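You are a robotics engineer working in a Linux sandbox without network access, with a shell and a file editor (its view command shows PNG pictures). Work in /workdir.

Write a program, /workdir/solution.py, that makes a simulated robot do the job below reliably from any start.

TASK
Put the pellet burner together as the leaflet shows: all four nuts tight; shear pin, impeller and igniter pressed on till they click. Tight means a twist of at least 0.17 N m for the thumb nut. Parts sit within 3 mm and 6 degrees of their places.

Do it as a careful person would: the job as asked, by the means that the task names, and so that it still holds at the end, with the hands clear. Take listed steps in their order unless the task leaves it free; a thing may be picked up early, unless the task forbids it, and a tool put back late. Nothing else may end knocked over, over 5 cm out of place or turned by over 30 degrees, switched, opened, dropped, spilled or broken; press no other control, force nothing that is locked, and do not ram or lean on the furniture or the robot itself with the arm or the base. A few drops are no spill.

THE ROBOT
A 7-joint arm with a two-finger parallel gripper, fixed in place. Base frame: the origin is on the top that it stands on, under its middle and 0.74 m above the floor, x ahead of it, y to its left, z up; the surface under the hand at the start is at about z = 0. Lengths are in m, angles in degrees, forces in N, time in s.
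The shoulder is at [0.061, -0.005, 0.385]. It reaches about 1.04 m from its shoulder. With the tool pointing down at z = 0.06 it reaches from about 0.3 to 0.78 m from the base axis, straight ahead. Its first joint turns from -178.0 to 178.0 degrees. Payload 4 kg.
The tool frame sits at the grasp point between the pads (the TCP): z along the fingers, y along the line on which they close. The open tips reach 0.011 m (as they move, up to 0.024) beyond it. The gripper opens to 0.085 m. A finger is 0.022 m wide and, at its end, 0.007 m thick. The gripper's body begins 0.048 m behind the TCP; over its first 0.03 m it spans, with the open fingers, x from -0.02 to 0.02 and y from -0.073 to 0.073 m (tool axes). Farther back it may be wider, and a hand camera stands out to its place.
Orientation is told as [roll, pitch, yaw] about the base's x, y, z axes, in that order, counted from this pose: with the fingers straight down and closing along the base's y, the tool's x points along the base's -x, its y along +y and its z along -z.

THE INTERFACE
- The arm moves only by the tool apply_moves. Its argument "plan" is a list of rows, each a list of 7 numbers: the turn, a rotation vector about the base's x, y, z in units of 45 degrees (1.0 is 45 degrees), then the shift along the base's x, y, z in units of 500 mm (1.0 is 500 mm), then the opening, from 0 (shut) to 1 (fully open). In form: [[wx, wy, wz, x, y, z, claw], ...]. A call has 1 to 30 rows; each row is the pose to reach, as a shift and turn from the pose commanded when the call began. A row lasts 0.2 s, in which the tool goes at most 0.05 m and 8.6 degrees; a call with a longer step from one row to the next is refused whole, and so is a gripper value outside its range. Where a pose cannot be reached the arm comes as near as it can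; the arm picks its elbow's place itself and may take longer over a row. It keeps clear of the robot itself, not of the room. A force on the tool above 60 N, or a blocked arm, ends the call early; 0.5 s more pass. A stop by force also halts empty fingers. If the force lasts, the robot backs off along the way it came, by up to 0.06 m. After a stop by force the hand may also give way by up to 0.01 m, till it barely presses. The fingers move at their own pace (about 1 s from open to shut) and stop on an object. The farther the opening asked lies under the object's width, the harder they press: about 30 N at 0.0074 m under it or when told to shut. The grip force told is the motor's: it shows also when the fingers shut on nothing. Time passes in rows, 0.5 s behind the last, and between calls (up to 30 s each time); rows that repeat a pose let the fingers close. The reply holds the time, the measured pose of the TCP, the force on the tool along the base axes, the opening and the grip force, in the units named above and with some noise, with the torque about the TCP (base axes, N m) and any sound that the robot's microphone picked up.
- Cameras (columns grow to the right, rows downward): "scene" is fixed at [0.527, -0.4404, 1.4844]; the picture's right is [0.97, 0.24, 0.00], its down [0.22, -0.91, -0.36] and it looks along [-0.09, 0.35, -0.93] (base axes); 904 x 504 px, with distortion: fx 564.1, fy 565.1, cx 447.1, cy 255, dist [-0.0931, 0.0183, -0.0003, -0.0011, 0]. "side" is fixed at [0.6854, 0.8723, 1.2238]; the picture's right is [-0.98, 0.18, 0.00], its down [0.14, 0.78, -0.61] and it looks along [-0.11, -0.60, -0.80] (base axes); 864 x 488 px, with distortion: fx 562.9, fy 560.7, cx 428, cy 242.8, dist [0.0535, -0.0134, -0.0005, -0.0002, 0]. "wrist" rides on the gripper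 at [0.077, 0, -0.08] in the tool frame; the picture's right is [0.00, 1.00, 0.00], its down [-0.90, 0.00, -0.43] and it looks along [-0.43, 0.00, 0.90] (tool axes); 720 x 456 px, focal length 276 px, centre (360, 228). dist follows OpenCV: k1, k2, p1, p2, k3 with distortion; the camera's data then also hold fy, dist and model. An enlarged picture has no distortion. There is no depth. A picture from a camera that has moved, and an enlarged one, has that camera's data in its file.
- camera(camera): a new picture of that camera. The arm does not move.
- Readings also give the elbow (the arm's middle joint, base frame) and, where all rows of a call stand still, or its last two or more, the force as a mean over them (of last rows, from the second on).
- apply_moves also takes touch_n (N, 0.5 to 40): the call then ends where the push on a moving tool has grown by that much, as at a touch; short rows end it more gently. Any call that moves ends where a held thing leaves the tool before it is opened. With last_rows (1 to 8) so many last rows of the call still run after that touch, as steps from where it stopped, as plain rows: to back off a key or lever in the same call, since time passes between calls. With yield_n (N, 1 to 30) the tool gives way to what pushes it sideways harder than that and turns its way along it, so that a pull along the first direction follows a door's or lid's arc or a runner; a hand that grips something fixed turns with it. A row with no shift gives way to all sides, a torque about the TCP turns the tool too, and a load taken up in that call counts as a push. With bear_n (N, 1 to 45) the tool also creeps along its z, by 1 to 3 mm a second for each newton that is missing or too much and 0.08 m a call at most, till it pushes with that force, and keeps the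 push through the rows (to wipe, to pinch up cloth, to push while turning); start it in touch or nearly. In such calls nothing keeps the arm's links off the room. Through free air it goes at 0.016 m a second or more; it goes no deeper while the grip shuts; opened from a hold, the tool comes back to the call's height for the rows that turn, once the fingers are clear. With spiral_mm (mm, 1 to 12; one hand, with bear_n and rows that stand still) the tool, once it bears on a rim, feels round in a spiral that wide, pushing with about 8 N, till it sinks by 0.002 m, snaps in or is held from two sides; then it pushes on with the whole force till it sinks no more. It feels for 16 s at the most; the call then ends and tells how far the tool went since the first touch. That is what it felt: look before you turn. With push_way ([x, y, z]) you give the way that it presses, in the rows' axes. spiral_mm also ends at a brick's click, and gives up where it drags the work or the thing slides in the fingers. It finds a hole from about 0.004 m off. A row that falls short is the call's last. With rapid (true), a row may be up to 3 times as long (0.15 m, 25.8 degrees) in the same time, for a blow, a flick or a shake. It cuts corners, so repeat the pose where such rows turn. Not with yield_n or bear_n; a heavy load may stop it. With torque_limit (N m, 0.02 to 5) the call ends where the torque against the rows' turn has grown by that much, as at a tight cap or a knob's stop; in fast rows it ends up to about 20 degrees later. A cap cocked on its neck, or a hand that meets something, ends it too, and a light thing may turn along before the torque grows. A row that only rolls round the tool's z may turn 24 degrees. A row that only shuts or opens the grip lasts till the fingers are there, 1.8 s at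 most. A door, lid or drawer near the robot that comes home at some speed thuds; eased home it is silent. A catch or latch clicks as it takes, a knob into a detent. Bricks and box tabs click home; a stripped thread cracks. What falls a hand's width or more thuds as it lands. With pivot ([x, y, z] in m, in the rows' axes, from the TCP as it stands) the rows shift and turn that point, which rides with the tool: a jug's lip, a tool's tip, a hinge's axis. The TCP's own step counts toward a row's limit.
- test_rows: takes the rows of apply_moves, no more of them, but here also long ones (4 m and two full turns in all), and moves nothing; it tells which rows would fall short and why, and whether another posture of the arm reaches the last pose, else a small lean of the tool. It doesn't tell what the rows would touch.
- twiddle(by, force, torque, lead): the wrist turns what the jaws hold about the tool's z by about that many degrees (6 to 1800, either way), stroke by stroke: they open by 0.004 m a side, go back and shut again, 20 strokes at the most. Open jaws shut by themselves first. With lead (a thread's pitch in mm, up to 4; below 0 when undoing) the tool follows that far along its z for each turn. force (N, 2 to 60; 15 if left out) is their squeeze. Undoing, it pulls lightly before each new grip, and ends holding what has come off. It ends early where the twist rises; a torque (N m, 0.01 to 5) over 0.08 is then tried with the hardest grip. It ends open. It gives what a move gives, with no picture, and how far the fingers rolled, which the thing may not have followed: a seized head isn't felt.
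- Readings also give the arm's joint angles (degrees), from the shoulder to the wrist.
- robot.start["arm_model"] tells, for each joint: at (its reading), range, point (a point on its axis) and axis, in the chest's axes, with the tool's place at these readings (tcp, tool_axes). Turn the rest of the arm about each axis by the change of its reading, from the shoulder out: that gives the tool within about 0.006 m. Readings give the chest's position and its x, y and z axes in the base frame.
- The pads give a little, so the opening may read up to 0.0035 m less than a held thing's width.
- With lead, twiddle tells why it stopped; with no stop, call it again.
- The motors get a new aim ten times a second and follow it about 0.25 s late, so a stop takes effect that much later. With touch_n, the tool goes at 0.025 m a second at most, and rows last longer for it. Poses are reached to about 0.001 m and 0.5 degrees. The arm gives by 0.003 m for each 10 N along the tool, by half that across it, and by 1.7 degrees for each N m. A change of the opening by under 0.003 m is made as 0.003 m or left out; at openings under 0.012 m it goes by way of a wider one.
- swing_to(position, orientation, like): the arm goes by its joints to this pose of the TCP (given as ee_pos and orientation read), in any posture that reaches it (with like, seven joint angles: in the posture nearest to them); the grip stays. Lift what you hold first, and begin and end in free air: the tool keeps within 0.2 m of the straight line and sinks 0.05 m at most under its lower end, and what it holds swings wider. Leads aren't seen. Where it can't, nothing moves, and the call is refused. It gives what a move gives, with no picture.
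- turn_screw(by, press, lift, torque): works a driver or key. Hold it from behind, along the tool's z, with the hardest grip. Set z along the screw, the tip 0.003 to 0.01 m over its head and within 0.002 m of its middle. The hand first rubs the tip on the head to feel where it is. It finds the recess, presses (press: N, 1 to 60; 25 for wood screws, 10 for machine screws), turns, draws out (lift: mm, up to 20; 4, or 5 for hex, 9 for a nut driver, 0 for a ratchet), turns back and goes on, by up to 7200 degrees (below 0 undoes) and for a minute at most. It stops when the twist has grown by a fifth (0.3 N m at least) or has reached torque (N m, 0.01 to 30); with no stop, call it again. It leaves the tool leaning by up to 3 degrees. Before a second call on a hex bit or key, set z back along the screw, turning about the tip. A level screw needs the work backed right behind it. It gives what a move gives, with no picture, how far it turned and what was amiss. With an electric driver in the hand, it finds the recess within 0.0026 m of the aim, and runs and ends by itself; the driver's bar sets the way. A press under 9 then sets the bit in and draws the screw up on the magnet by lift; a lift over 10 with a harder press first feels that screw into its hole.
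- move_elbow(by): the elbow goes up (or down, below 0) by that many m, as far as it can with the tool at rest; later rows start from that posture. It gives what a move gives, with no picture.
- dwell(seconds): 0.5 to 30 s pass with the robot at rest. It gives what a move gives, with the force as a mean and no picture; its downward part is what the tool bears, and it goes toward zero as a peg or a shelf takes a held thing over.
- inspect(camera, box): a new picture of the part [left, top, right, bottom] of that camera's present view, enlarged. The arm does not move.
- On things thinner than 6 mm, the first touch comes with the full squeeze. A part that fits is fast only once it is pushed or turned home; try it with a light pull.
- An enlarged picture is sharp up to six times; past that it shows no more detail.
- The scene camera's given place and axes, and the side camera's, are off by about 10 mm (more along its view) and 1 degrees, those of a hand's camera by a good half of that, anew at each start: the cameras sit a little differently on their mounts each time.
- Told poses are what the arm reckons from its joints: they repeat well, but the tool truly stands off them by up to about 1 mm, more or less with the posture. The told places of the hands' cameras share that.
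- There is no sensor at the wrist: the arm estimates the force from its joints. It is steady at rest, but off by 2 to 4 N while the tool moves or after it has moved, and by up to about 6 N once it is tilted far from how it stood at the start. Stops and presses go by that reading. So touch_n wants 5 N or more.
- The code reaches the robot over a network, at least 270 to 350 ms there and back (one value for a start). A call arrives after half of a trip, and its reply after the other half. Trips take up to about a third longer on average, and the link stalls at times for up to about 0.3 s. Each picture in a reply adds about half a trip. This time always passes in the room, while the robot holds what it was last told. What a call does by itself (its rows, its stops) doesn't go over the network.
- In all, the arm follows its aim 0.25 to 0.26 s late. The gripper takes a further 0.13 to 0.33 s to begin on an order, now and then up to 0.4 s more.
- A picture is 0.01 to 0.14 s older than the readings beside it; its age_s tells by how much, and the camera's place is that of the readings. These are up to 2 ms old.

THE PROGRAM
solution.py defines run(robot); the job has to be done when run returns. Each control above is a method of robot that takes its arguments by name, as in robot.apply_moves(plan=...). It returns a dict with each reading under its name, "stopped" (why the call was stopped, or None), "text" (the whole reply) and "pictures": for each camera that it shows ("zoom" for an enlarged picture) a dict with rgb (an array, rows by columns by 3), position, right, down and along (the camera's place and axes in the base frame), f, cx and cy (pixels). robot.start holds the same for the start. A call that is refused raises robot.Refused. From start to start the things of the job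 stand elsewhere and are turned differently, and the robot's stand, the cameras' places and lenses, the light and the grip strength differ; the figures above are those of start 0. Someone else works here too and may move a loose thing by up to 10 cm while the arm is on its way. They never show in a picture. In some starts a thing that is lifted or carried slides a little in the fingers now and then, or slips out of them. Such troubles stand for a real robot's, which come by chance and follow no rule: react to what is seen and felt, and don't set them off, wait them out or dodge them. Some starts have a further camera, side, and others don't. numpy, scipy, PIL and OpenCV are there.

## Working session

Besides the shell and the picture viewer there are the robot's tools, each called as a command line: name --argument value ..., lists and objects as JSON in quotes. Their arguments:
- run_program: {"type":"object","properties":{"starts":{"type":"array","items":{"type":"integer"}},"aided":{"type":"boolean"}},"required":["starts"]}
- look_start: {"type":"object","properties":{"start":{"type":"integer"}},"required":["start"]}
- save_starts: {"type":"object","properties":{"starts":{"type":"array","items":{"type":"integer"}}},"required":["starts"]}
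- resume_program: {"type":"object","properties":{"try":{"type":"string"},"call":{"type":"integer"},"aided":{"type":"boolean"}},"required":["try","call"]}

Start 0 reads:
t: 0.0
ee_pos: [0.5258, -0.1374, 0.3516]
orientation: [0.1, 0.0, 0.0]
force: [0.0, 0.0, 0.0]
moment: [0.0, 0.0, 0.0]
grip_width: 0.0851
grip_force: 0.0
joint angles: [14.3, 32.4, 51.7, 83.4, -25.7, 76.5, -141.0]
elbow: [0.2849, 0.0491, 0.7371]
chest position: [0.0, 0.0001, 0.3849]
chest axes: [[1.0, 0.0004, 0.0], [-0.0004, 1.0, 0.0], [0.0, 0.0, 1.0]]
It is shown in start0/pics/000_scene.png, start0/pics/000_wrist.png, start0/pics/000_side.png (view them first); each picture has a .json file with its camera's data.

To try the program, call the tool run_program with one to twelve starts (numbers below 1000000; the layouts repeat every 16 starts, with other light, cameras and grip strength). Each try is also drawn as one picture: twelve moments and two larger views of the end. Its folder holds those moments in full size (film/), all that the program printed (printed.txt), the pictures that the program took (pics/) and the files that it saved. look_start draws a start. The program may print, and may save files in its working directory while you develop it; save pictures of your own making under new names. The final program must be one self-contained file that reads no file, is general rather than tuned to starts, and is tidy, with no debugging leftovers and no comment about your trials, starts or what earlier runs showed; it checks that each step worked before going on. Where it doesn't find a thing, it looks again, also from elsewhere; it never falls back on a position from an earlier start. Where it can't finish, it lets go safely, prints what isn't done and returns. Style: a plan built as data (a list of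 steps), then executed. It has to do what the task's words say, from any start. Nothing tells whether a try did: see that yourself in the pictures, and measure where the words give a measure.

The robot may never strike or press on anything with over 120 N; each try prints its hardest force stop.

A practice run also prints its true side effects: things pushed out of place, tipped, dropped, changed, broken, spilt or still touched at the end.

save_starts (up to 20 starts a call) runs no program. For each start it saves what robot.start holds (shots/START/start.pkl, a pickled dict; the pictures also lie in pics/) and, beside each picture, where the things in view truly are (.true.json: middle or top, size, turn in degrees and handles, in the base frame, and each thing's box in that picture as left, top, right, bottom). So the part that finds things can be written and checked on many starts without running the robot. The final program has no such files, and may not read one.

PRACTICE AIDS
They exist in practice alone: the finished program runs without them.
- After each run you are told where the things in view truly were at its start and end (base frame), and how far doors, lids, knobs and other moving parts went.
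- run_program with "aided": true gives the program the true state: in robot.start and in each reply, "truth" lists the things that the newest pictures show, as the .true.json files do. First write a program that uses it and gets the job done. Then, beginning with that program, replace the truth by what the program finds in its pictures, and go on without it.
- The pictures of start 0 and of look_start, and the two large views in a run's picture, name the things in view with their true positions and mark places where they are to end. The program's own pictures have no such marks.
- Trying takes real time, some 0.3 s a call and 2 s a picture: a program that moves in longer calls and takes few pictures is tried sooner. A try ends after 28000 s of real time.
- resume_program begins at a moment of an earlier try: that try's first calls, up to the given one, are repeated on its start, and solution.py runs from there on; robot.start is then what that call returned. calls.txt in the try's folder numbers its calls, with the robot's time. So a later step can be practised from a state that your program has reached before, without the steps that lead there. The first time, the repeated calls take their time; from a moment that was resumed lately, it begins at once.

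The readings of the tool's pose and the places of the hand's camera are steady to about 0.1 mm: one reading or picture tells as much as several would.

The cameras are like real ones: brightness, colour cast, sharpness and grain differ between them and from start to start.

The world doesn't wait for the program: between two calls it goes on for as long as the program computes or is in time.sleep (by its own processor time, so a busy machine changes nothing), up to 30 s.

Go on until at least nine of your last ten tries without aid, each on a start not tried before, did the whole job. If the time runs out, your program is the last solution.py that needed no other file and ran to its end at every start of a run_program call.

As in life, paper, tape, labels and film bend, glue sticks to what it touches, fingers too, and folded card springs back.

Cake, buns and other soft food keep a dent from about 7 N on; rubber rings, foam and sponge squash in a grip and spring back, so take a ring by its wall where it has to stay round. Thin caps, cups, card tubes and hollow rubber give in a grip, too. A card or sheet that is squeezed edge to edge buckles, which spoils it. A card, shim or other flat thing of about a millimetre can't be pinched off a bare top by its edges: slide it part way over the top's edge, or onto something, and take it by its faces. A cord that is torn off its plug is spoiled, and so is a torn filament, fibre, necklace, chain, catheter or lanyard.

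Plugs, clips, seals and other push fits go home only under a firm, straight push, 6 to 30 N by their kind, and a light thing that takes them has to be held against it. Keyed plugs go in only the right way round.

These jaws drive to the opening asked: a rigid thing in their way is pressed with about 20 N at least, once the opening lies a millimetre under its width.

```bash
cd /workdir; ls -laR . | head -60; cat start0/pics/*.json; nproc; free -g; python3 -V; pip list 2>/dev/null
```

```text
.:
total 16
drwxr-xr-x  4 agent agent 4096 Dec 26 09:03 .
drwxr-xr-x 22 root  root  4096 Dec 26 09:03 ..
drwxr-xr-x  2 agent agent 4096 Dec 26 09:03 pics
drwxr-xr-x  3 agent agent 4096 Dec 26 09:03 start0

./pics:
total 8
drwxr-xr-x 2 agent agent 4096 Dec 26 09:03 .
drwxr-xr-x 4 agent agent 4096 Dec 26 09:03 ..

./start0:
total 12
drwxr-xr-x 3 agent agent 4096 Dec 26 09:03 .
drwxr-xr-x 4 agent agent 4096 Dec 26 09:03 ..
drwxr-xr-x 2 agent agent 4096 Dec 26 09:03 pics

./start0/pics:
total 1624
drwxr-xr-x 2 agent agent   4096 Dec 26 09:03 .
drwxr-xr-x 3 agent agent   4096 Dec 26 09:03 ..
-rw-r--r-- 1 agent agent    276 Jan  1  1970 000_scene.json
-rw-r--r-- 1 agent agent 617973 Jan  1  1970 000_scene.png
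-rw-r--r-- 1 agent agent    278 Jan  1  1970 000_side.json
-rw-r--r-- 1 agent agent 536456 Jan  1  1970 000_side.png
-rw-r--r-- 1 agent agent    196 Jan  1  1970 000_wrist.json
-rw-r--r-- 1 agent agent 484215 Jan  1  1970 000_wrist.png
{"position": [0.527, -0.4404, 1.4844], "right": [0.9708, 0.2399, 0.0], "down": [0.2239, -0.906, -0.3593], "along": [-0.0862, 0.3488, -0.9332], "f": 564.1, "cx": 447.1, "cy": 255.0, "fy": 565.1, "dist": [-0.0931, 0.0183, -0.0003, -0.0011, 0], "model": "radial", "age_s": 0.074}{"position": [0.6854, 0.8723, 1.2238], "right": [-0.9841, 0.1776, 0.0], "down": [0.1414, 0.7833, -0.6054], "along": [-0.1075, -0.5958, -0.7959], "f": 562.9, "cx": 428.0, "cy": 242.8, "fy": 560.7, "dist": [0.0535, -0.0134, -0.0005, -0.0002, 0], "model": "radial", "age_s": 0.091}{"position": [0.4492, -0.1371, 0.431], "right": [-0.0005, 1.0, 0.0014], "down": [0.9021, -0.0001, 0.4316], "along": [0.4316, 0.0015, -0.9021], "f": 276.1, "cx": 360.0, "cy": 228.0, "age_s": 0.092}2
               total        used        free      shared  buff/cache   available
Mem:               3           0           3           0           0           3
Swap:              0           0           0
Python 3.13.15
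```

View /workdir/start0/pics/000_scene.png

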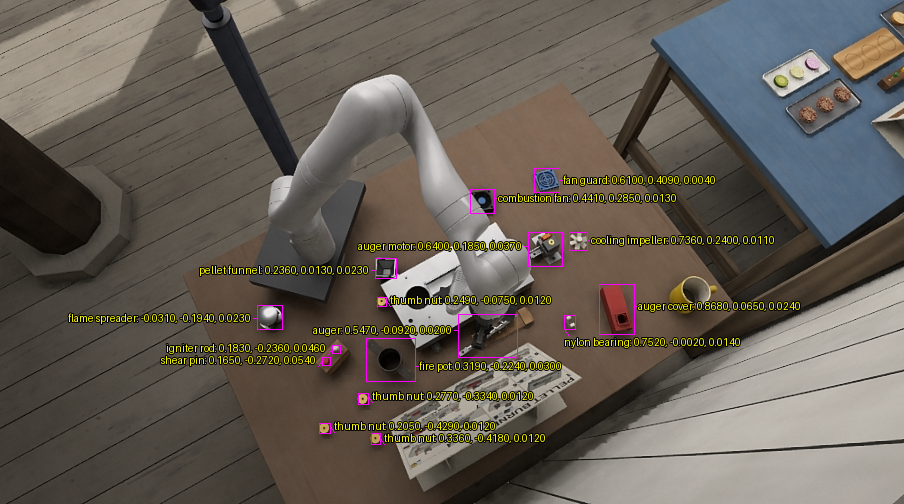

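View /workdir/start0/pics/000_wrist.png

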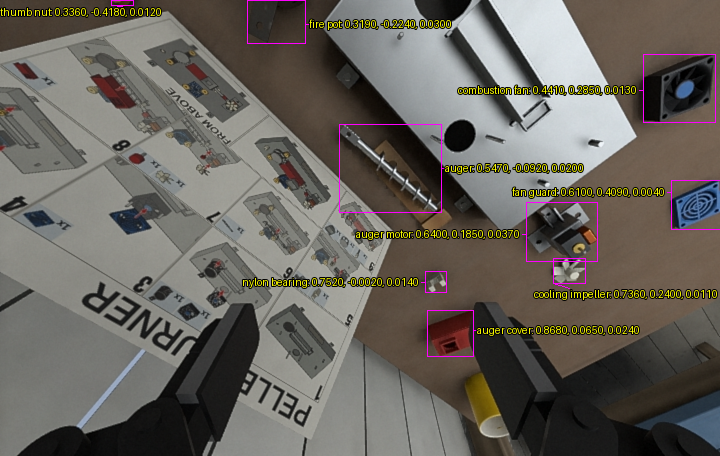

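View /workdir/start0/pics/000_side.png

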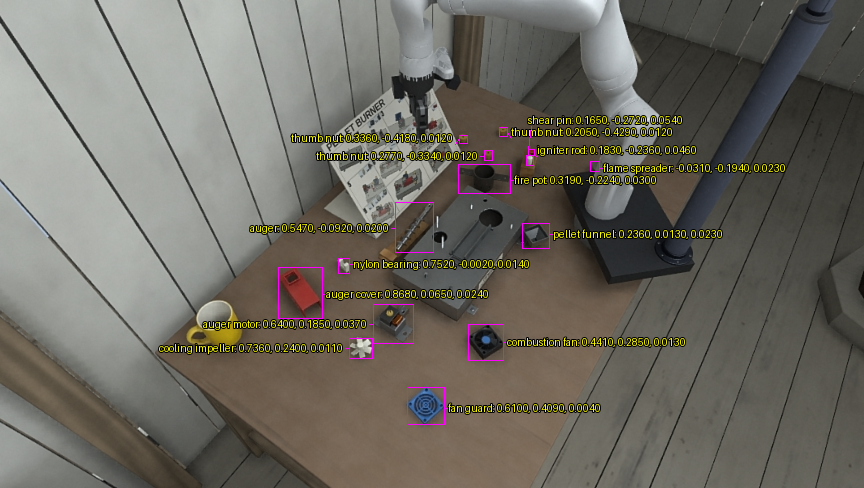

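save_starts --starts '[0,1,2,3,4,5,6,7,8,9,10,11,12,13,14,15]'

```text
shots/0: start.pkl, pics/000_scene.true.json, pics/000_wrist.true.json, pics/000_side.true.json
shots/1: start.pkl, pics/000_scene.true.json, pics/000_wrist.true.json, pics/000_side.true.json
shots/2: start.pkl, pics/000_scene.true.json, pics/000_wrist.true.json, pics/000_side.true.json
shots/3: start.pkl, pics/000_scene.true.json, pics/000_wrist.true.json, pics/000_side.true.json
shots/4: start.pkl, pics/000_scene.true.json, pics/000_wrist.true.json, pics/000_side.true.json
shots/5: start.pkl, pics/000_scene.true.json, pics/000_wrist.true.json, pics/000_side.true.json
shots/6: start.pkl, pics/000_scene.true.json, pics/000_wrist.true.json, pics/000_side.true.json
shots/7: start.pkl, pics/000_scene.true.json, pics/000_wrist.true.json, pics/000_side.true.json
shots/8: start.pkl, pics/000_scene.true.json, pics/000_wrist.true.json, pics/000_side.true.json
shots/9: start.pkl, pics/000_scene.true.json, pics/000_wrist.true.json, pics/000_side.true.json
shots/10: start.pkl, pics/000_scene.true.json, pics/000_wrist.true.json, pics/000_side.true.json
shots/11: start.pkl, pics/000_scene.true.json, pics/000_wrist.true.json, pics/000_side.true.json
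shots/12: start.pkl, pics/000_scene.true.json, pics/000_wrist.true.json, pics/000_side.true.json
shots/13: start.pkl, pics/000_scene.true.json, pics/000_wrist.true.json, pics/000_side.true.json
shots/14: start.pkl, pics/000_scene.true.json, pics/000_wrist.true.json, pics/000_side.true.json
shots/15: start.pkl, pics/000_scene.true.json, pics/000_wrist.true.json, pics/000_side.true.json
```

```bash
cd /workdir; ls shots/0 shots/0/pics; python3 -c "
import pickle,json
s=pickle.load(open('shots/0/start.pkl','rb'))
for k,v in s.items():
    if k=='pictures':
        for c,p in v.items(): print(c,{a:(b.shape if a=='rgb' else b) for a,b in p.items()})
    else: print(k,v)
"; cat shots/0/pics/000_scene.true.json
```

```text
shots/0:
pics
start.pkl

shots/0/pics:
000_scene.json
000_scene.png
000_scene.true.json
000_side.json
000_side.png
000_side.true.json
000_wrist.json
000_wrist.png
000_wrist.true.json
stopped None
text t: 0.0
ee_pos: [0.5258, -0.1374, 0.3516]
orientation: [0.1, 0.0, 0.0]
force: [0.0, 0.0, 0.0]
moment: [0.0, 0.0, 0.0]
grip_width: 0.0851
grip_force: 0.0
joint angles: [14.3, 32.4, 51.7, 83.4, -25.7, 76.5, -141.0]
elbow: [0.2849, 0.0491, 0.7371]
chest position: [0.0, 0.0001, 0.3849]
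chest axes: [[1.0, 0.0004, 0.0], [-0.0004, 1.0, 0.0], [0.0, 0.0, 1.0]]
t 0.0
ee_pos [0.5258, -0.1374, 0.3516]
orientation [0.1, 0.0, 0.0]
force [0.0, 0.0, 0.0]
moment [0.0, 0.0, 0.0]
grip_width 0.0851
grip_force 0.0
joint angles [14.3, 32.4, 51.7, 83.4, -25.7, 76.5, -141.0]
elbow [0.2849, 0.0491, 0.7371]
chest position [0.0, 0.0001, 0.3849]
chest axes [[1.0, 0.0004, 0.0], [-0.0004, 1.0, 0.0], [0.0, 0.0, 1.0]]
scene {'position': array([ 0.527 , -0.4404,  1.4844]), 'right': array([0.9708, 0.2399, 0.    ]), 'down': array([ 0.2239, -0.906 , -0.3593]), 'along': array([-0.0862,  0.3488, -0.9332]), 'f': 564.1, 'cx': 447.1, 'cy': 255.0, 'fy': 565.1, 'dist': array([-0.0931,  0.0183, -0.0003, -0.0011,  0.    ]), 'model': 'radial', 'age_s': 0.074, 'rgb': (504, 904, 3)}
wrist {'position': array([ 0.4492, -0.1371,  0.431 ]), 'right': array([-5.0e-04,  1.0e+00,  1.4e-03]), 'down': array([ 9.021e-01, -1.000e-04,  4.316e-01]), 'along': array([ 0.4316,  0.0015, -0.9021]), 'f': 276.1, 'cx': 360.0, 'cy': 228.0, 'age_s': 0.092, 'rgb': (456, 720, 3)}
side {'position': array([0.6854, 0.8723, 1.2238]), 'right': array([-0.9841,  0.1776,  0.    ]), 'down': array([ 0.1414,  0.7833, -0.6054]), 'along': array([-0.1075, -0.5958, -0.7959]), 'f': 562.9, 'cx': 428.0, 'cy': 242.8, 'fy': 560.7, 'dist': array([ 0.0535, -0.0134, -0.0005, -0.0002,  0.    ]), 'model': 'radial', 'age_s': 0.091, 'rgb': (488, 864, 3)}
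arm_model {'at': [14.29, 32.42, 51.69, 83.44, -25.74, 76.5, -141.0], 'range': [[-175.0, 175.0], [-126.0, 126.0], [-175.0, 175.0], [2.0, 145.0], [-175.0, 175.0], [-117.0, 117.0], [-175.0, 175.0]], 'point': [[0.06, 0.0, -0.1283], [0.0613, -0.0052, 0.0], [0.1722, 0.0165, 0.1776], [0.2846, 0.0492, 0.3525], [0.4452, -0.0735, 0.3011], [0.5254, -0.1382, 0.2763], [0.5256, -0.1378, 0.1089]], 'axis': [[0.0, 0.0, 1.0], [-0.2469, 0.969, 0.0], [-0.5196, -0.1324, -0.8441], [0.4888, 0.7642, -0.4207], [-0.7555, 0.612, 0.2338], [0.6298, 0.7768, 0.0017], [-0.0007, -0.0016, 1.0]], 'slides': [False, False, False, False, False, False, False], 'tcp': [0.5257, -0.1376, -0.0332], 'tool_axes': [[-1.0, 0.0006, -0.0007], [0.0006, 1.0, 0.0016], [0.0007, 0.0016, -1.0]]}
{"time_s": 0.0, "things": [{"name": "fire pot", "centre": [0.319, -0.224, 0.03], "size": [0.062, 0.148, 0.059], "yaw": 66.0, "tilt": 0, "foot_top_z": [0.0, 0.059], "box": [366, 338, 415, 381]}, {"name": "flame spreader", "centre": [-0.031, -0.194, 0.023], "size": [0.062, 0.062, 0.046], "yaw": 45.0, "tilt": 0, "foot_top_z": [0.0, 0.046], "box": [257, 305, 282, 329]}, {"name": "combustion fan", "centre": [0.441, 0.285, 0.013], "size": [0.06, 0.06, 0.025], "yaw": -157.0, "tilt": 0, "foot_top_z": [0.0, 0.025], "box": [470, 189, 494, 213]}, {"name": "fan guard", "centre": [0.61, 0.409, 0.004], "size": [0.06, 0.06, 0.008], "yaw": -59.0, "tilt": 0, "foot_top_z": [0.0, 0.008], "box": [534, 168, 559, 192]}, {"name": "auger motor", "centre": [0.64, 0.185, 0.037], "size": [0.078, 0.092, 0.074], "yaw": -135.0, "tilt": 0, "foot_top_z": [0.0, 0.074], "box": [528, 232, 562, 266]}, {"name": "nylon bearing", "centre": [0.752, -0.002, 0.014], "size": [0.012, 0.03, 0.028], "yaw": -143.0, "tilt": 0, "foot_top_z": [0.0, 0.028], "box": [564, 315, 575, 329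]}, {"name": "auger", "centre": [0.547, -0.092, 0.02], "size": [0.187, 0.028, 0.028], "yaw": 50.0, "tilt": 0, "foot_top_z": [0.006, 0.034], "box": [458, 314, 517, 357]}, {"name": "auger cover", "centre": [0.868, 0.065, 0.024], "size": [0.124, 0.049, 0.047], "yaw": 116.0, "tilt": 0, "foot_top_z": [0.0, 0.047], "box": [599, 284, 634, 334]}, {"name": "pellet funnel", "centre": [0.236, 0.013, 0.023], "size": [0.052, 0.052, 0.046], "yaw": -77.0, "tilt": 0, "foot_top_z": [0.0, 0.046], "box": [375, 258, 396, 278]}, {"name": "thumb nut", "centre": [0.336, -0.418, 0.012], "size": [0.025, 0.025, 0.023], "yaw": -100.0, "tilt": 0, "foot_top_z": [0.0, 0.023], "box": [371, 433, 380, 444]}, {"name": "thumb nut", "centre": [0.277, -0.334, 0.012], "size": [0.025, 0.025, 0.023], "yaw": -35.0, "tilt": 0, "foot_top_z": [0.0, 0.023], "box": [358, 393, 368, 404]}, {"name": "thumb nut", "centre": [0.249, -0.075, 0.012], "size": [0.025, 0.025, 0.023], "yaw": 116.0, "tilt": 0, "foot_top_z": [0.0, 0.023], "box": [377, 297, 386, 306]}, {"name": "thumb nut", "centre": [0.205, -0.429, 0.012], "size": [0.025, 0.025, 0.023], "yaw": -177.0, "tilt": 0, "foot_top_z": [0.0, 0.023], "box": [319, 423, 330, 433]}, {"name": "igniter rod", "centre": [0.183, -0.236, 0.046], "size": [0.017, 0.017, 0.076], "yaw": -116.0, "tilt": 0, "foot_top_z": [0.008, 0.084], "box": [332, 345, 340, 353]}, {"name": "cooling impeller", "centre": [0.736, 0.24, 0.011], "size": [0.052, 0.051, 0.022], "yaw": 152.0, "tilt": 0, "foot_top_z": [0.0, 0.022], "box": [569, 232, 587, 250]}, {"name": "shear pin", "centre": [0.165, -0.272, 0.054], "size": [0.018, 0.018, 0.031], "yaw": -116.0, "tilt": 0, "foot_top_z": [0.038, 0.069], "box": [322, 357, 330, 365]}]}
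```

```bash
cd /workdir; python3 -c "
from PIL import Image
import numpy as np
for g in range(4):
    ims=[Image.open(f'shots/{i}/pics/000_scene.png').convert('RGB') for i in range(g*4,g*4+4)]
    print([i.size for i in ims])
    W=max(i.size[0] for i in ims);H=max(i.size[1] for i in ims)
    o=Image.new('RGB',(2*W,2*H))
    for k,i in enumerate(ims): o.paste(i,((k%2)*W,(k//2)*H))
    o.save(f'/tmp/sc{g}.png')
"; python3 - <<'E'
import json,pickle
import numpy as np
for i in range(16):
    s=pickle.load(open(f'/workdir/shots/{i}/start.pkl','rb'))
    print(i,s['ee_pos'],s['orientation'],s['chest position'],s['joint angles'],{k:(v['rgb'].shape,v['f']) for k,v in s['pictures'].items()})
E
```

```text
[(904, 504), (904, 504), (904, 504), (904, 504)]
[(904, 504), (904, 504), (904, 504), (904, 504)]
[(904, 504), (904, 504), (904, 504), (904, 504)]
[(904, 504), (904, 504), (904, 504), (904, 504)]
0 [0.5258, -0.1374, 0.3516] [0.1, 0.0, 0.0] [0.0, 0.0001, 0.3849] [14.3, 32.4, 51.7, 83.4, -25.7, 76.5, -141.0] {'scene': ((504, 904, 3), 564.1), 'wrist': ((456, 720, 3), 276.1), 'side': ((488, 864, 3), 562.9)}
1 [0.3256, -0.3958, 0.2969] [-0.1, -0.1, 0.0] [-0.0, -0.0, 0.3847] [-54.1, 28.2, 3.3, 90.1, -1.8, 61.6, -122.1] {'scene': ((504, 904, 3), 566.5), 'wrist': ((456, 720, 3), 276.1), 'side': ((488, 864, 3), 481.5)}
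2 [0.4308, 0.1593, 0.3728] [0.0, 0.1, -0.1] [0.0, 0.0, 0.3849] [-7.4, 19.9, -41.6, 94.2, 13.7, 71.3, 143.0] {'scene': ((504, 904, 3), 519.5), 'wrist': ((456, 720, 3), 276.1), 'side': ((488, 864, 3), 514.9)}
3 [0.5225, -0.2961, 0.3076] [-0.1, 0.1, 0.0] [0.0, 0.0001, 0.3848] [-18.6, 38.2, 26.3, 73.2, -16.6, 72.4, -135.0] {'scene': ((504, 904, 3), 512.0), 'wrist': ((456, 720, 3), 276.1), 'side': ((488, 864, 3), 649.9)}
4 [0.1307, -0.4625, 0.3115] [0.1, 0.0, 0.0] [0.0002, -0.0001, 0.3848] [-78.9, 26.3, 3.9, 90.3, -2.0, 63.5, -96.8] {'scene': ((504, 904, 3), 633.5), 'wrist': ((456, 720, 3), 276.1), 'side': ((488, 864, 3), 508.6)}
5 [0.246, -0.3571, 0.3029] [0.0, -0.1, 0.0] [-0.0001, -0.0, 0.3848] [-59.2, 19.1, 4.6, 103.7, -1.8, 57.3, -115.5] {'scene': ((504, 904, 3), 634.1), 'wrist': ((456, 720, 3), 276.1), 'side': ((488, 864, 3), 649.9)}
6 [0.567, 0.1418, 0.3792] [0.0, 0.0, 0.0] [0.0, -0.0001, 0.3848] [-9.1, 39.4, -50.2, 68.0, 29.3, 85.0, 143.5] {'scene': ((504, 904, 3), 528.5), 'wrist': ((456, 720, 3), 276.1), 'side': ((488, 864, 3), 649.9)}
7 [0.2622, -0.4548, 0.312] [0.0, -0.1, 0.0] [-0.0001, -0.0, 0.385] [-64.7, 29.9, 2.4, 84.1, -1.4, 65.9, -112.6] {'scene': ((504, 904, 3), 569.6), 'wrist': ((456, 720, 3), 276.1), 'side': ((488, 864, 3), 610.0)}
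8 [0.0719, -0.454, 0.3174] [0.0, 0.0, 0.0] [-0.0001, -0.0002, 0.3847] [-86.2, 24.3, 3.6, 92.5, -1.7, 63.3, -89.8] {'scene': ((504, 904, 3), 543.1), 'wrist': ((456, 720, 3), 276.1), 'side': ((488, 864, 3), 649.9)}
9 [0.453, -0.1397, 0.3474] [0.0, 0.0, 0.0] [0.0001, -0.0001, 0.3847] [17.8, 23.1, 53.1, 97.4, -19.6, 69.4, -139.9] {'scene': ((504, 904, 3), 534.8), 'wrist': ((456, 720, 3), 276.1), 'side': ((488, 864, 3), 583.7)}
10 [0.3641, 0.4247, 0.2903] [0.0, -0.1, -0.1] [-0.0, -0.0001, 0.3848] [50.1, 34.6, -7.0, 80.5, 4.4, 65.1, 122.2] {'scene': ((504, 904, 3), 471.6), 'wrist': ((456, 720, 3), 276.1), 'side': ((488, 864, 3), 649.9)}
11 [0.3175, -0.4064, 0.2865] [0.0, 0.0, 0.0] [-0.0001, -0.0003, 0.3846] [-55.7, 29.5, 3.2, 90.1, -1.8, 60.5, -120.6] {'scene': ((504, 904, 3), 613.6), 'wrist': ((456, 720, 3), 276.1), 'side': ((488, 864, 3), 415.9)}
12 [0.533, -0.1056, 0.3649] [-0.1, 0.0, 0.1] [0.0, 0.0, 0.3849] [17.7, 31.3, 50.7, 82.0, -24.2, 78.1, -146.1] {'scene': ((504, 904, 3), 540.6), 'wrist': ((456, 720, 3), 276.1), 'side': ((488, 864, 3), 649.9)}
13 [0.4073, -0.3344, 0.3751] [0.0, 0.0, 0.0] [0.0002, -0.0001, 0.3848] [-37.7, 25.0, 9.9, 80.2, -4.3, 75.2, -132.2] {'scene': ((504, 904, 3), 468.3), 'wrist': ((456, 720, 3), 276.1), 'side': ((488, 864, 3), 649.9)}
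14 [0.0386, -0.4581, 0.3535] [0.0, 0.0, 0.0] [0.0, -0.0001, 0.3848] [-90.1, 22.8, 3.9, 87.6, -1.6, 69.6, -85.7] {'scene': ((504, 904, 3), 634.1), 'wrist': ((456, 720, 3), 276.1), 'side': ((488, 864, 3), 516.7)}
15 [-0.0457, -0.4574, 0.3781] [0.0, 0.0, -0.1] [-0.0001, -0.0001, 0.3848] [-99.2, 23.2, 6.0, 82.3, -2.5, 74.7, -74.7] {'scene': ((504, 904, 3), 442.2), 'wrist': ((456, 720, 3), 276.1), 'side': ((488, 864, 3), 453.1)}
```

View /tmp/sc0.png

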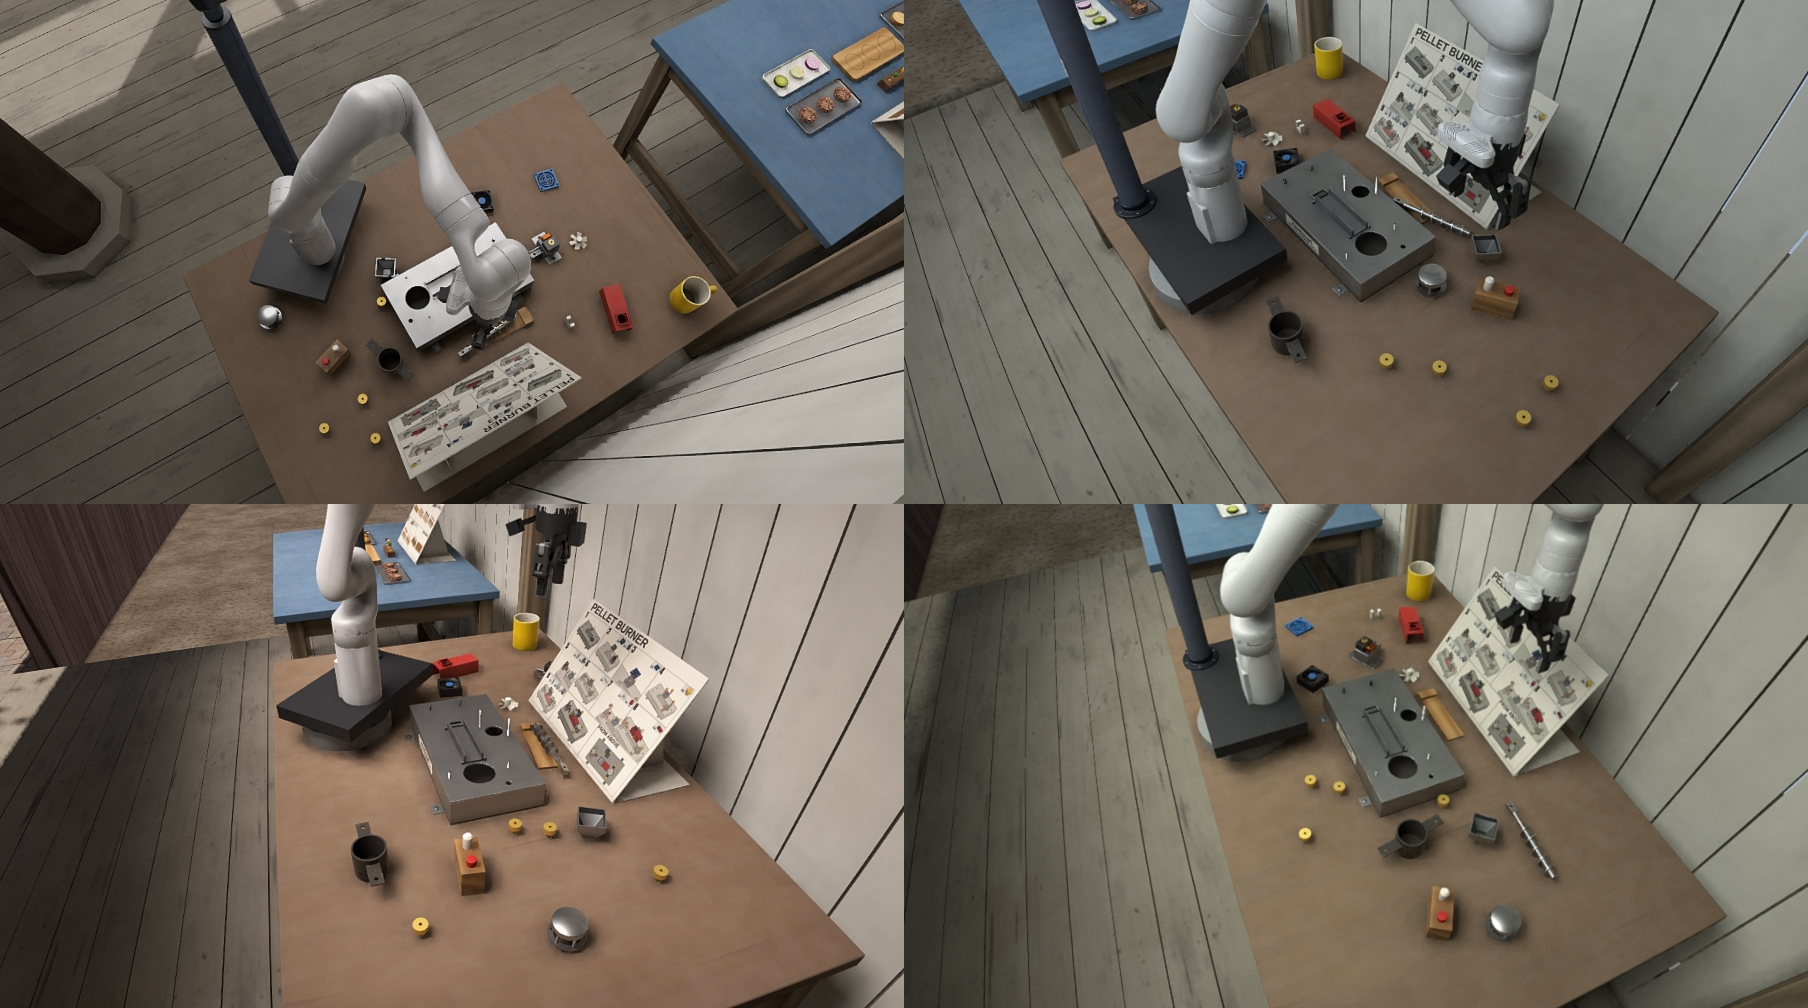

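View /tmp/sc1.png

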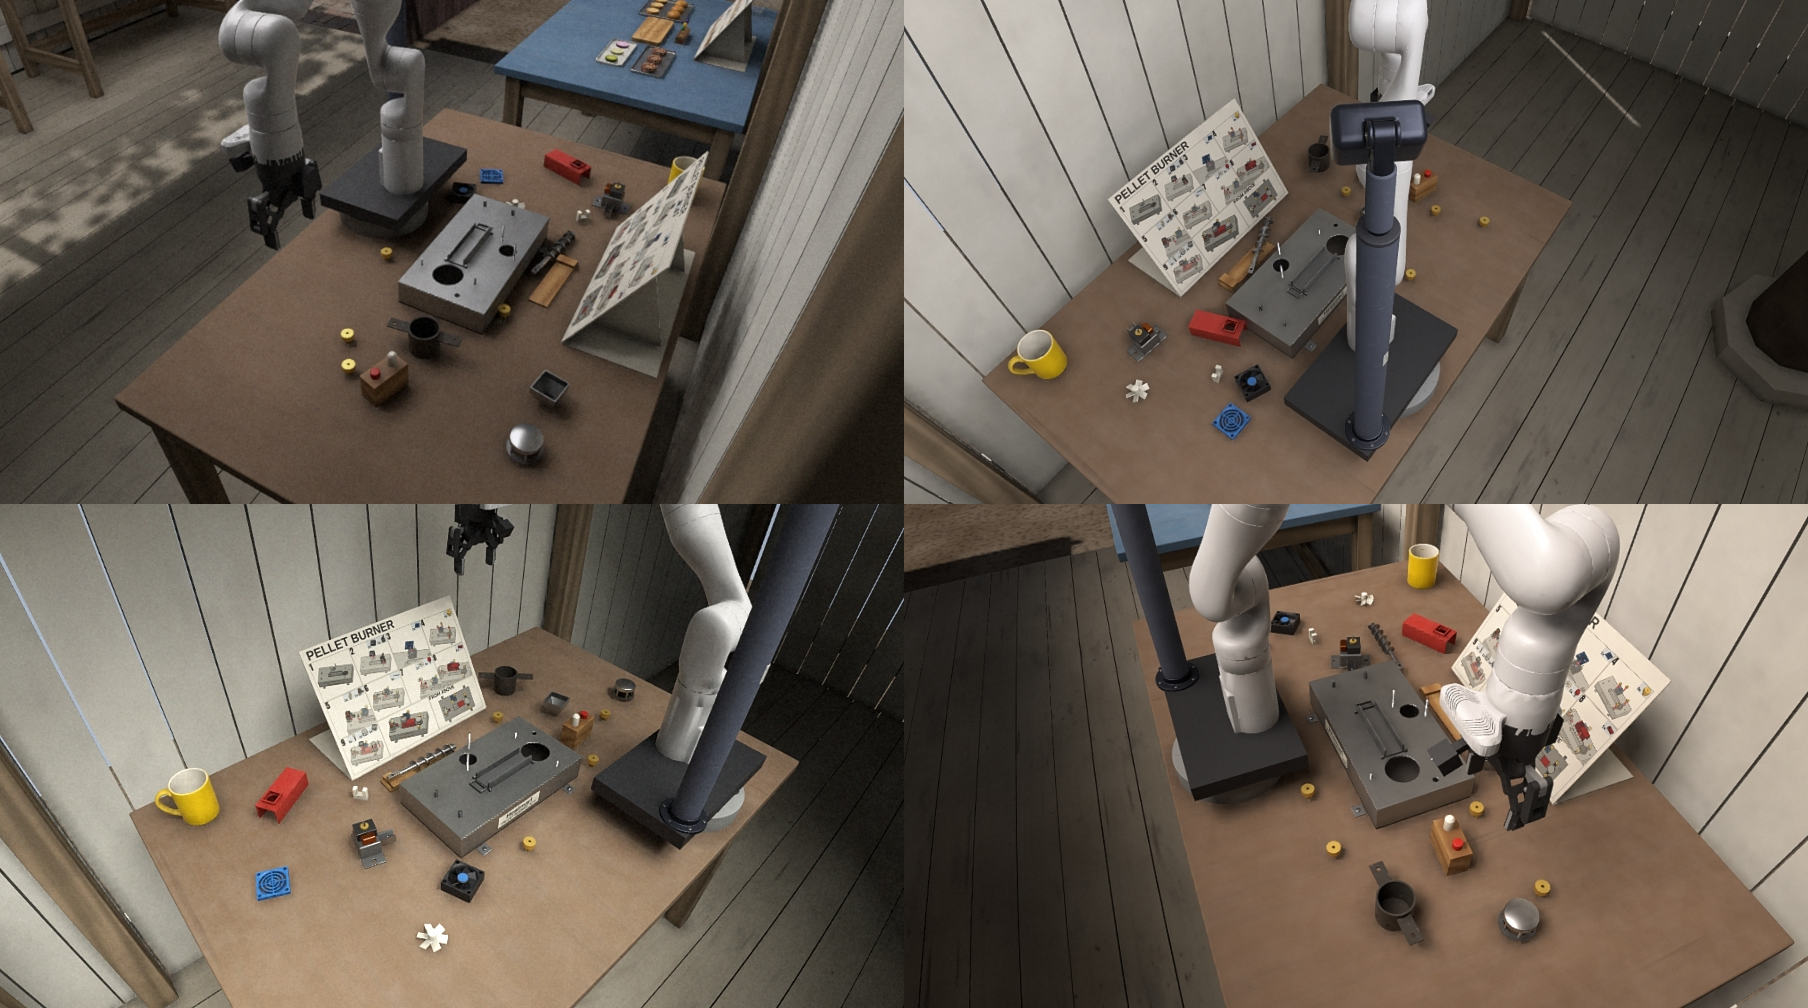

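```bash
mkdir -p /workdir/dev; cd /workdir; cat > dev/base.py <<'E'
import numpy as np, cv2, pickle, time
from scipy.spatial.transform import Rotation as Rot
R0=np.diag([-1.,1.,-1.])
def rot_of(o): return Rot.from_euler('xyz',o,degrees=True).as_matrix()@R0
def ori_of(R): return Rot.from_matrix(R@R0.T).as_euler('xyz',degrees=True)
def down(yaw): return rot_of([0,0,yaw])
CAM=np.array([0.077,0,-0.08]); CAX=np.array([[0,1,0],[-0.9021,0,-0.4316],[-0.4316,0,0.9021]]).T
def look_pose(eye,target,up):
    """tool pose with the wrist camera at eye looking at target; up = picture's up"""
    a=np.array(target,float)-eye; a/=np.linalg.norm(a)
    d=-np.array(up,float); d-=a*(a@d); d/=np.linalg.norm(d)
    r=np.cross(d,a)
    R=np.stack([r,d,a],1)@CAX.T
    return np.array(eye)-R@CAM,R
class Arm:
    def __init__(s,robot):
        s.r=robot; s.last=robot.start; s.sync(); s.g=min(1,s.last['grip_width']/0.085)
    def sync(s):
        s.p=np.array(s.last['ee_pos']); s.R=rot_of(s.last['orientation'])
    def move(s,p=None,R=None,g=None,step=0.045,astep=8,hold=0,**kw):
        p=s.p if p is None else np.array(p,float); R=s.R if R is None else R; g=s.g if g is None else g
        while True:
            d=p-s.p; w=Rot.from_matrix(R@s.R.T).as_rotvec(degrees=True)
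            n=max(1,int(np.ceil(max(np.linalg.norm(d)/step,np.linalg.norm(w)/astep))))
            m=min(n,30-hold)
            rows=[list(w*k/n/45)+list(d*k/n/0.5)+[g] for k in range(1,m+1)]
            if m==n: rows+=[rows[-1]]*hold
            s.last=s.r.apply_moves(plan=[[float(v) for v in r] for r in rows],**kw); s.g=g
            if s.last['stopped']:
                print('STOP',s.last['stopped']); s.sync(); return s.last
            s.p=s.p+d*m/n; s.R=Rot.from_rotvec(w*m/n,degrees=True).as_matrix()@s.R
            if m==n: return s.last
    def swing(s,p,R,**kw):
        s.last=s.r.swing_to(position=[float(v) for v in p],orientation=[float(v) for v in ori_of(R)],**kw); s.sync(); return s.last
E
cat > dev/geo.py <<'E'
import numpy as np, cv2, json, pickle
def ray(c,uv):
    uv=np.atleast_2d(np.array(uv,float))
    K=np.array([[c['f'],0,c['cx']],[0,c.get('fy',c['f']),c['cy']],[0,0,1]])
    n=cv2.undistortPoints(uv[:,None],K,np.array(c.get('dist',[0]*5),float))[:,0]
    return n[:,:1]*np.array(c['right'])+n[:,1:]*np.array(c['down'])+np.array(c['along'])
def onz(c,uv,z):
    r=ray(c,uv);p=np.array(c['position']);return p+r*((z-p[2])/r[:,2])[:,None]
def proj(c,P):
    P=np.atleast_2d(P)-np.array(c['position'])
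    q=np.stack([P@np.array(c['right']),P@np.array(c['down']),P@np.array(c['along'])],1)
    K=np.array([[c['f'],0,c['cx']],[0,c.get('fy',c['f']),c['cy']],[0,0,1]])
    return cv2.projectPoints(q,np.zeros(3),np.zeros(3),K,np.array(c.get('dist',[0]*5),float))[0][:,0]
def tri(obs):
    A=np.zeros((3,3));b=np.zeros(3)
    for c,uv in obs:
        r=ray(c,uv)[0];r/=np.linalg.norm(r);M=np.eye(3)-np.outer(r,r);A+=M;b+=M@np.array(c['position'])
    return np.linalg.solve(A,b)
E
cd dev; python3 -c "
from geo import *
s=pickle.load(open('../shots/0/start.pkl','rb'))['pictures']
print(onz(s['scene'],[[388,421],[528,343]],0))
print(tri([(s['scene'],[581,376]),(s['side'],[322,148])]),tri([(s['scene'],[410,478]),(s['side'],[400,70])]))
print(onz(s['side'],[[377,237],[461,152]],0))
print(onz(s['scene'],[[184,274],[565,87],[737,308]],0))
"
python3 - <<'E'
import json
for i in range(16):
    th={}
    for c in ('scene','side','wrist'):
        for t in json.load(open(f'/workdir/shots/{i}/pics/000_{c}.true.json'))['things']:
            th[(t['name'],tuple(t['centre']))]=t
    print(i,len(th),'; '.join(f"{n.split()[-1][:5]} {c[0]:.2f},{c[1]:.2f}" for (n,c),t in sorted(th.items())))
E
```

```text
[[ 0.35232007 -0.3620427   0.        ]
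 [ 0.66014554 -0.07789207  0.        ]]
[ 0.76142404 -0.18550073  0.25979713] [ 0.48937159 -0.47762371  0.24820746]
[[ 0.65464392 -0.0885508   0.        ]
 [ 0.35587259 -0.37602324  0.        ]]
[[-0.32058511 -0.12067071  0.        ]
 [ 0.62061024  0.76928674  0.        ]
 [ 1.21444259  0.15492236  0.        ]]
0 16 auger 0.55,-0.09; cover 0.87,0.07; motor 0.64,0.18; fan 0.44,0.28; impel 0.74,0.24; guard 0.61,0.41; pot 0.32,-0.22; sprea -0.03,-0.19; rod 0.18,-0.24; beari 0.75,-0.00; funne 0.24,0.01; pin 0.17,-0.27; nut 0.20,-0.43; nut 0.25,-0.07; nut 0.28,-0.33; nut 0.34,-0.42
1 16 auger 0.46,-0.18; cover 0.50,0.23; motor 0.29,0.38; fan 0.32,0.18; impel 0.34,0.28; guard 0.20,0.24; pot 0.04,-0.25; sprea 0.33,-0.32; rod 0.39,-0.41; beari 0.42,0.27; funne 0.47,-0.33; pin 0.41,-0.45; nut 0.15,-0.40; nut 0.21,-0.47; nut 0.26,-0.63; nut 0.34,-0.61
2 16 auger 0.48,0.12; cover 0.11,0.36; motor 0.35,0.45; fan 0.14,0.27; impel 0.31,0.27; guard -0.00,0.30; pot 0.33,-0.35; sprea 0.68,-0.31; rod 0.47,-0.26; beari 0.04,0.23; funne 0.64,-0.08; pin 0.50,-0.29; nut 0.47,-0.42; nut 0.51,-0.14; nut 0.57,-0.12; nut 0.78,-0.13
3 16 auger 0.47,-0.53; cover 0.54,0.19; motor 0.39,0.13; fan 0.20,0.09; impel 0.45,0.01; guard 0.24,0.32; pot 0.23,-0.45; sprea 0.31,-0.67; rod 0.22,-0.59; beari 0.47,0.28; funne 0.38,-0.48; pin 0.20,-0.62; nut 0.04,-0.35; nut 0.09,-0.23; nut 0.14,-0.27; nut 0.34,-0.38
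4 16 auger 0.43,0.04; cover 0.34,0.40; motor 0.50,0.29; fan 0.15,0.15; impel 0.28,0.17; guard 0.17,0.27; pot 0.31,-0.35; sprea 0.57,-0.47; rod 0.30,-0.45; beari 0.45,0.21; funne 0.57,-0.35; pin 0.29,-0.49; nut 0.10,-0.15; nut 0.17,-0.40; nut 0.21,-0.47; nut 0.41,-0.19
5 16 auger 0.46,-0.10; cover 0.38,0.15; motor 0.52,0.27; fan 0.23,0.20; impel 0.43,0.37; guard 0.21,0.29; pot 0.53,-0.43; sprea 0.37,-0.46; rod 0.24,-0.49; beari 0.31,0.23; funne 0.28,-0.34; pin 0.23,-0.53; nut 0.03,-0.51; nut 0.10,-0.25; nut 0.16,-0.46; nut 0.39,-0.38
6 16 auger 0.45,0.39; cover 0.56,0.69; motor 0.33,0.61; fan 0.15,0.54; impel 0.10,0.65; guard 0.38,0.81; pot 0.55,0.02; sprea 0.32,-0.21; rod 0.29,0.06; beari 0.46,0.56; funne 0.39,-0.00; pin 0.29,0.02; nut 0.13,0.38; nut 0.20,0.09; nut 0.29,-0.08; nut 0.46,0.14
7 16 auger 0.43,0.20; cover 0.54,0.20; motor 0.33,0.18; fan 0.23,0.39; impel 0.46,0.42; guard 0.14,0.32; pot 0.16,-0.42; sprea 0.34,-0.52; rod 0.30,-0.34; beari 0.28,0.30; funne 0.47,-0.21; pin 0.29,-0.38; nut 0.11,-0.28; nut 0.11,-0.14; nut 0.38,-0.30; nut 0.40,-0.48
8 16 auger 0.36,-0.06; cover 0.43,0.20; motor 0.28,0.14; fan 0.17,0.15; impel 0.19,0.29; guard 0.37,0.34; pot 0.34,-0.53; sprea 0.21,-0.62; rod 0.16,-0.47; funne 0.37,-0.28; stand 0.16,-0.49; pin 0.16,-0.51; nut 0.03,-0.41; nut 0.04,-0.25; nut 0.07,-0.64; nut 0.43,-0.43
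9 16 auger 0.44,0.01; cover 0.43,0.22; motor 0.31,0.18; fan 0.33,0.35; impel 0.51,0.28; guard 0.16,0.31; pot 0.53,-0.30; sprea 0.32,-0.49; rod 0.18,-0.34; beari 0.45,0.35; funne 0.29,-0.38; pin 0.18,-0.38; nut 0.07,-0.48; nut 0.11,-0.16; nut 0.14,-0.09; nut 0.24,-0.54
10 16 auger 0.59,0.13; cover 0.79,0.01; motor 0.77,0.25; fan 0.77,0.50; impel 0.96,0.21; guard 0.88,0.48; pot 0.23,0.18; sprea 0.07,0.24; rod 0.20,0.35; beari 0.77,0.12; funne 0.42,0.13; pin 0.17,0.34; nut 0.24,0.58; nut 0.30,0.35; nut 0.33,0.49; nut 0.49,0.42
11 16 auger 0.54,0.13; cover 0.39,0.34; motor 0.31,0.14; fan 0.31,-0.16; impel 0.20,0.19; guard 0.11,0.29; pot 0.75,-0.13; sprea 0.93,-0.15; rod 0.69,-0.34; beari 0.36,0.22; funne 0.63,-0.29; pin 0.72,-0.37; nut 0.36,-0.25; nut 0.48,-0.33; nut 0.58,-0.44; nut 0.81,-0.33
12 16 auger 0.46,-0.16; cover 0.60,0.09; motor 0.81,0.16; fan 0.24,0.08; impel 0.77,0.05; guard 0.46,0.36; pot 0.22,-0.25; sprea 0.14,-0.52; rod 0.06,-0.30; beari 0.51,0.15; funne 0.10,-0.41; pin 0.03,-0.33; nut -0.05,-0.15; nut 0.09,-0.19; nut 0.31,-0.32; nut 0.40,-0.42
13 16 auger 0.45,0.21; cover 0.25,0.42; motor 0.25,0.23; fan 0.32,-0.10; impel 0.32,0.35; guard 0.10,0.26; pot 0.66,-0.08; sprea 0.85,0.04; rod 0.68,-0.24; beari 0.08,0.41; funne 0.62,0.06; pin 0.70,-0.27; nut 0.44,-0.30; nut 0.56,0.02; nut 0.74,-0.15; nut 0.76,-0.33
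14 16 auger 0.46,-0.21; cover 0.45,0.09; motor 0.59,0.10; fan 0.47,-0.06; impel 0.24,0.14; guard 0.36,0.03; pot 0.36,-0.48; sprea 0.43,-0.69; rod 0.20,-0.54; beari 0.14,0.24; funne 0.49,-0.49; pin 0.21,-0.58; nut 0.08,-0.27; nut 0.13,-0.60; nut 0.23,-0.72; nut 0.50,-0.57
15 16 auger 0.46,-0.21; cover 0.51,0.14; motor 0.30,0.02; fan 0.39,0.19; impel 0.17,0.10; guard 0.20,0.27; pot 0.35,-0.49; sprea 0.16,-0.45; rod 0.22,-0.53; beari 0.42,0.04; funne 0.41,-0.58; pin 0.21,-0.57; nut 0.04,-0.63; nut 0.29,-0.72; nut 0.41,-0.66; nut 0.48,-0.41
```

```bash
cd /workdir; cat dev/base.py dev/geo.py > solution.py; cat >> solution.py <<'E'
def run(robot):
    a=Arm(robot)
    print(robot.start.keys()); print(robot.start.get('truth'))
    C=np.array([0.565,-0.279,0.127])
    eye=C+np.array([-0.69*0.707,0.725*0.707,0.707])*0.36
    p,R=look_pose(eye,C,[0,0,-1])
    print(p,ori_of(R))
    r=a.move(p,R); print(r['text']); print(r.keys(), r['pictures'].keys())
    r=robot.camera(camera='wrist'); print(r['text'])
    c=r['pictures']['wrist']
    BL,BR,TL,TR=map(np.array,([0.657,-0.083,0],[0.354,-0.37,0],[0.761,-0.185,0.26],[0.489,-0.478,0.25]))
    for j in range(3):
        for i in range(4):
            P=[(TL*(1-u)+TR*u)*(1-v)+(BL*(1-u)+BR*u)*v for u in ((i-.1)/4,(i+1.1)/4) for v in (0.1+(j-.1)*.3,0.1+(j+1.1)*.3)]
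            uv=proj(c,np.array(P))
            box=[int(max(0,uv[:,0].min())),int(max(0,uv[:,1].min())),int(min(720,uv[:,0].max())),int(min(456,uv[:,1].max()))]
            r=robot.inspect(camera='wrist',box=box)
            z=r['pictures']['zoom']; print(box,z['rgb'].shape,z['f'],z['cx'],z['cy'],z['along'])
E
```

```text
(no output)
```

run_program --starts '[0]' --aided true

```text
start 0: the program ran to its end; ended at 8 s after 14 calls; force stops 0; side effects: none; picture: runs/002_start0/film.png
truly, at the start (base frame, m): fire pot middle [0.319, -0.224, 0.03], turned 66.0 degrees; flame spreader middle [-0.031, -0.194, 0.023], turned 45.0 degrees; combustion fan middle [0.441, 0.285, 0.013], turned -157.0 degrees; fan guard middle [0.61, 0.409, 0.004], turned -59.0 degrees; auger motor middle [0.64, 0.185, 0.037], turned -135.0 degrees; nylon bearing middle [0.752, -0.002, 0.014], turned -143.0 degrees; auger middle [0.547, -0.092, 0.02], turned 50.0 degrees; auger cover middle [0.868, 0.065, 0.024], turned 116.0 degrees; pellet funnel middle [0.236, 0.013, 0.023], turned -77.0 degrees; thumb nut middle [0.336, -0.418, 0.012], turned -100.0 degrees; thumb nut middle [0.277, -0.334, 0.012], turned -35.0 degrees; thumb nut middle [0.249, -0.075, 0.012], turned 116.0 degrees; thumb nut middle [0.205, -0.429, 0.012], turned -177.0 degrees; igniter rod middle [0.183, -0.236, 0.046], turned -116.0 degrees; cooling impeller middle [0.736, 0.24, 0.011], turned 152.0 degrees; shear pin middle [0.165, -0.272, 0.054], turned -116.0 degrees
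truly, at the end (base frame, m): fire pot middle [0.319, -0.224, 0.03], turned 66.0 degrees; flame spreader middle [-0.031, -0.194, 0.023], turned 45.0 degrees; combustion fan middle [0.441, 0.285, 0.013], turned -157.0 degrees; fan guard middle [0.61, 0.409, 0.004], turned -59.0 degrees; auger motor middle [0.64, 0.185, 0.037], turned -135.0 degrees; nylon bearing middle [0.752, -0.002, 0.014], turned -143.0 degrees; auger middle [0.547, -0.092, 0.02], turned 50.0 degrees; auger cover middle [0.868, 0.065, 0.024], turned 116.0 degrees; pellet funnel middle [0.236, 0.013, 0.023], turned -77.0 degrees; thumb nut middle [0.336, -0.418, 0.012], turned -100.0 degrees; thumb nut middle [0.277, -0.334, 0.012], turned -35.0 degrees; thumb nut middle [0.249, -0.075, 0.012], turned 116.0 degrees; thumb nut middle [0.205, -0.429, 0.012], turned -177.0 degrees; igniter rod middle [0.183, -0.236, 0.046], turned -116.0 degrees; cooling impeller middle [0.736, 0.24, 0.011], turned 152.0 degrees; shear pin middle [0.165, -0.272, 0.054], turned -116.0 degrees
5, 0.023], 'yaw': -35.0, 'tilt': 0, 'foot_top_z': [0.0, 0.023]}, {'name': 'thumb nut', 'centre': [0.249, -0.075, 0.012], 'size': [0.025, 0.025, 0.023], 'yaw': 116.0, 'tilt': 0, 'foot_top_z': [0.0, 0.023]}, {'name': 'thumb nut', 'centre': [0.205, -0.429, 0.012], 'size': [0.025, 0.025, 0.023], 'yaw': -177.0, 'tilt': 0, 'foot_top_z': [0.0, 0.023]}, {'name': 'igniter rod', 'centre': [0.183, -0.236, 0.046], 'size': [0.017, 0.017, 0.076], 'yaw': -116.0, 'tilt': 0, 'foot_top_z': [0.008, 0.084]}, {'name': 'cooling impeller', 'centre': [0.736, 0.24, 0.011], 'size': [0.052, 0.051, 0.022], 'yaw': 152.0, 'tilt': 0, 'foot_top_z': [0.0, 0.022]}, {'name': 'shear pin', 'centre': [0.165, -0.272, 0.054], 'size': [0.018, 0.018, 0.031], 'yaw': -116.0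, 'tilt': 0, 'foot_top_z': [0.038, 0.069]}]
[ 0.45780693 -0.1663696   0.33173471] [-2.22638828e-14 -1.94564075e+01 -4.64169212e+01]
t: 2.1
ee_pos: [0.4573, -0.1666, 0.3324]
orientation: [0.4, -19.7, -46.7]
force: [1.0, 1.6, 2.4]
moment: [-0.13, 0.15, 0.02]
grip_width: 0.0851
grip_force: 0.0
joint angles: [45.3, 28.5, 86.7, 115.1, -35.4, 47.2, -169.8]
elbow: [0.213, 0.1389, 0.7519]
joints allow a turn about the tool's z of: [30.0, -360.0]
chest position: [0.0, 0.0001, 0.3849]
chest axes: [[1.0, 0.0, 0.0], [0.0, 1.0, 0.0], [0.0, 0.0, 1.0]]
dict_keys(['stopped', 'text', 't', 'ee_pos', 'orientation', 'force', 'moment', 'grip_width', 'grip_force', 'joint angles', 'elbow', "joints allow a turn about the tool's z of", 'chest position', 'chest axes', 'truth', 'pictures']) dict_keys([])
taken
[431, 241, 546, 332] (456, 720, 3) 1383.3 -283.9 -65.1 [ 0.4904 -0.5113 -0.7058]
[352, 242, 458, 333] (456, 720, 3) 1383.3 134.5 -70.2 [ 0.4906 -0.5111 -0.7059]
[273, 244, 373, 333] (456, 720, 3) 1414.4 549.6 -82.0 [ 0.4906 -0.5111 -0.7059]
[194, 245, 290, 334] (456, 720, 3) 1414.4 964.6 -87.1 [ 0.4906 -0.5111 -0.7059]
[425, 176, 532, 257] (456, 720, 3) 1554.1 -307.1 292.7 [ 0.4906 -0.5111 -0.7059]
[349, 177, 449, 258] (456, 720, 3) 1554.1 140.4 287.1 [ 0.4906 -0.5111 -0.7059]
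[273, 178, 368, 259] (456, 720, 3) 1554.1 582.4 281.5 [ 0.4906 -0.5111 -0.7059]
[196, 179, 289, 260] (456, 720, 3) 1554.1 1021.5 275.9 [ 0.4906 -0.5111 -0.7059]
[419, 120, 519, 190] (456, 720, 3) 1798.3 -350.1 703.5 [ 0.4906 -0.5111 -0.7059]
[346, 120, 441, 191] (456, 720, 3) 1773.0 144.8 693.6 [ 0.4906 -0.5111 -0.7059]
[273, 119, 364, 192] (456, 720, 3) 1724.4 619.2 680.9 [ 0.4906 -0.5111 -0.7059]
[198, 119, 288, 193] (456, 720, 3) 1701.1 1081.0 671.7 [ 0.4906 -0.5111 -0.7059]
```

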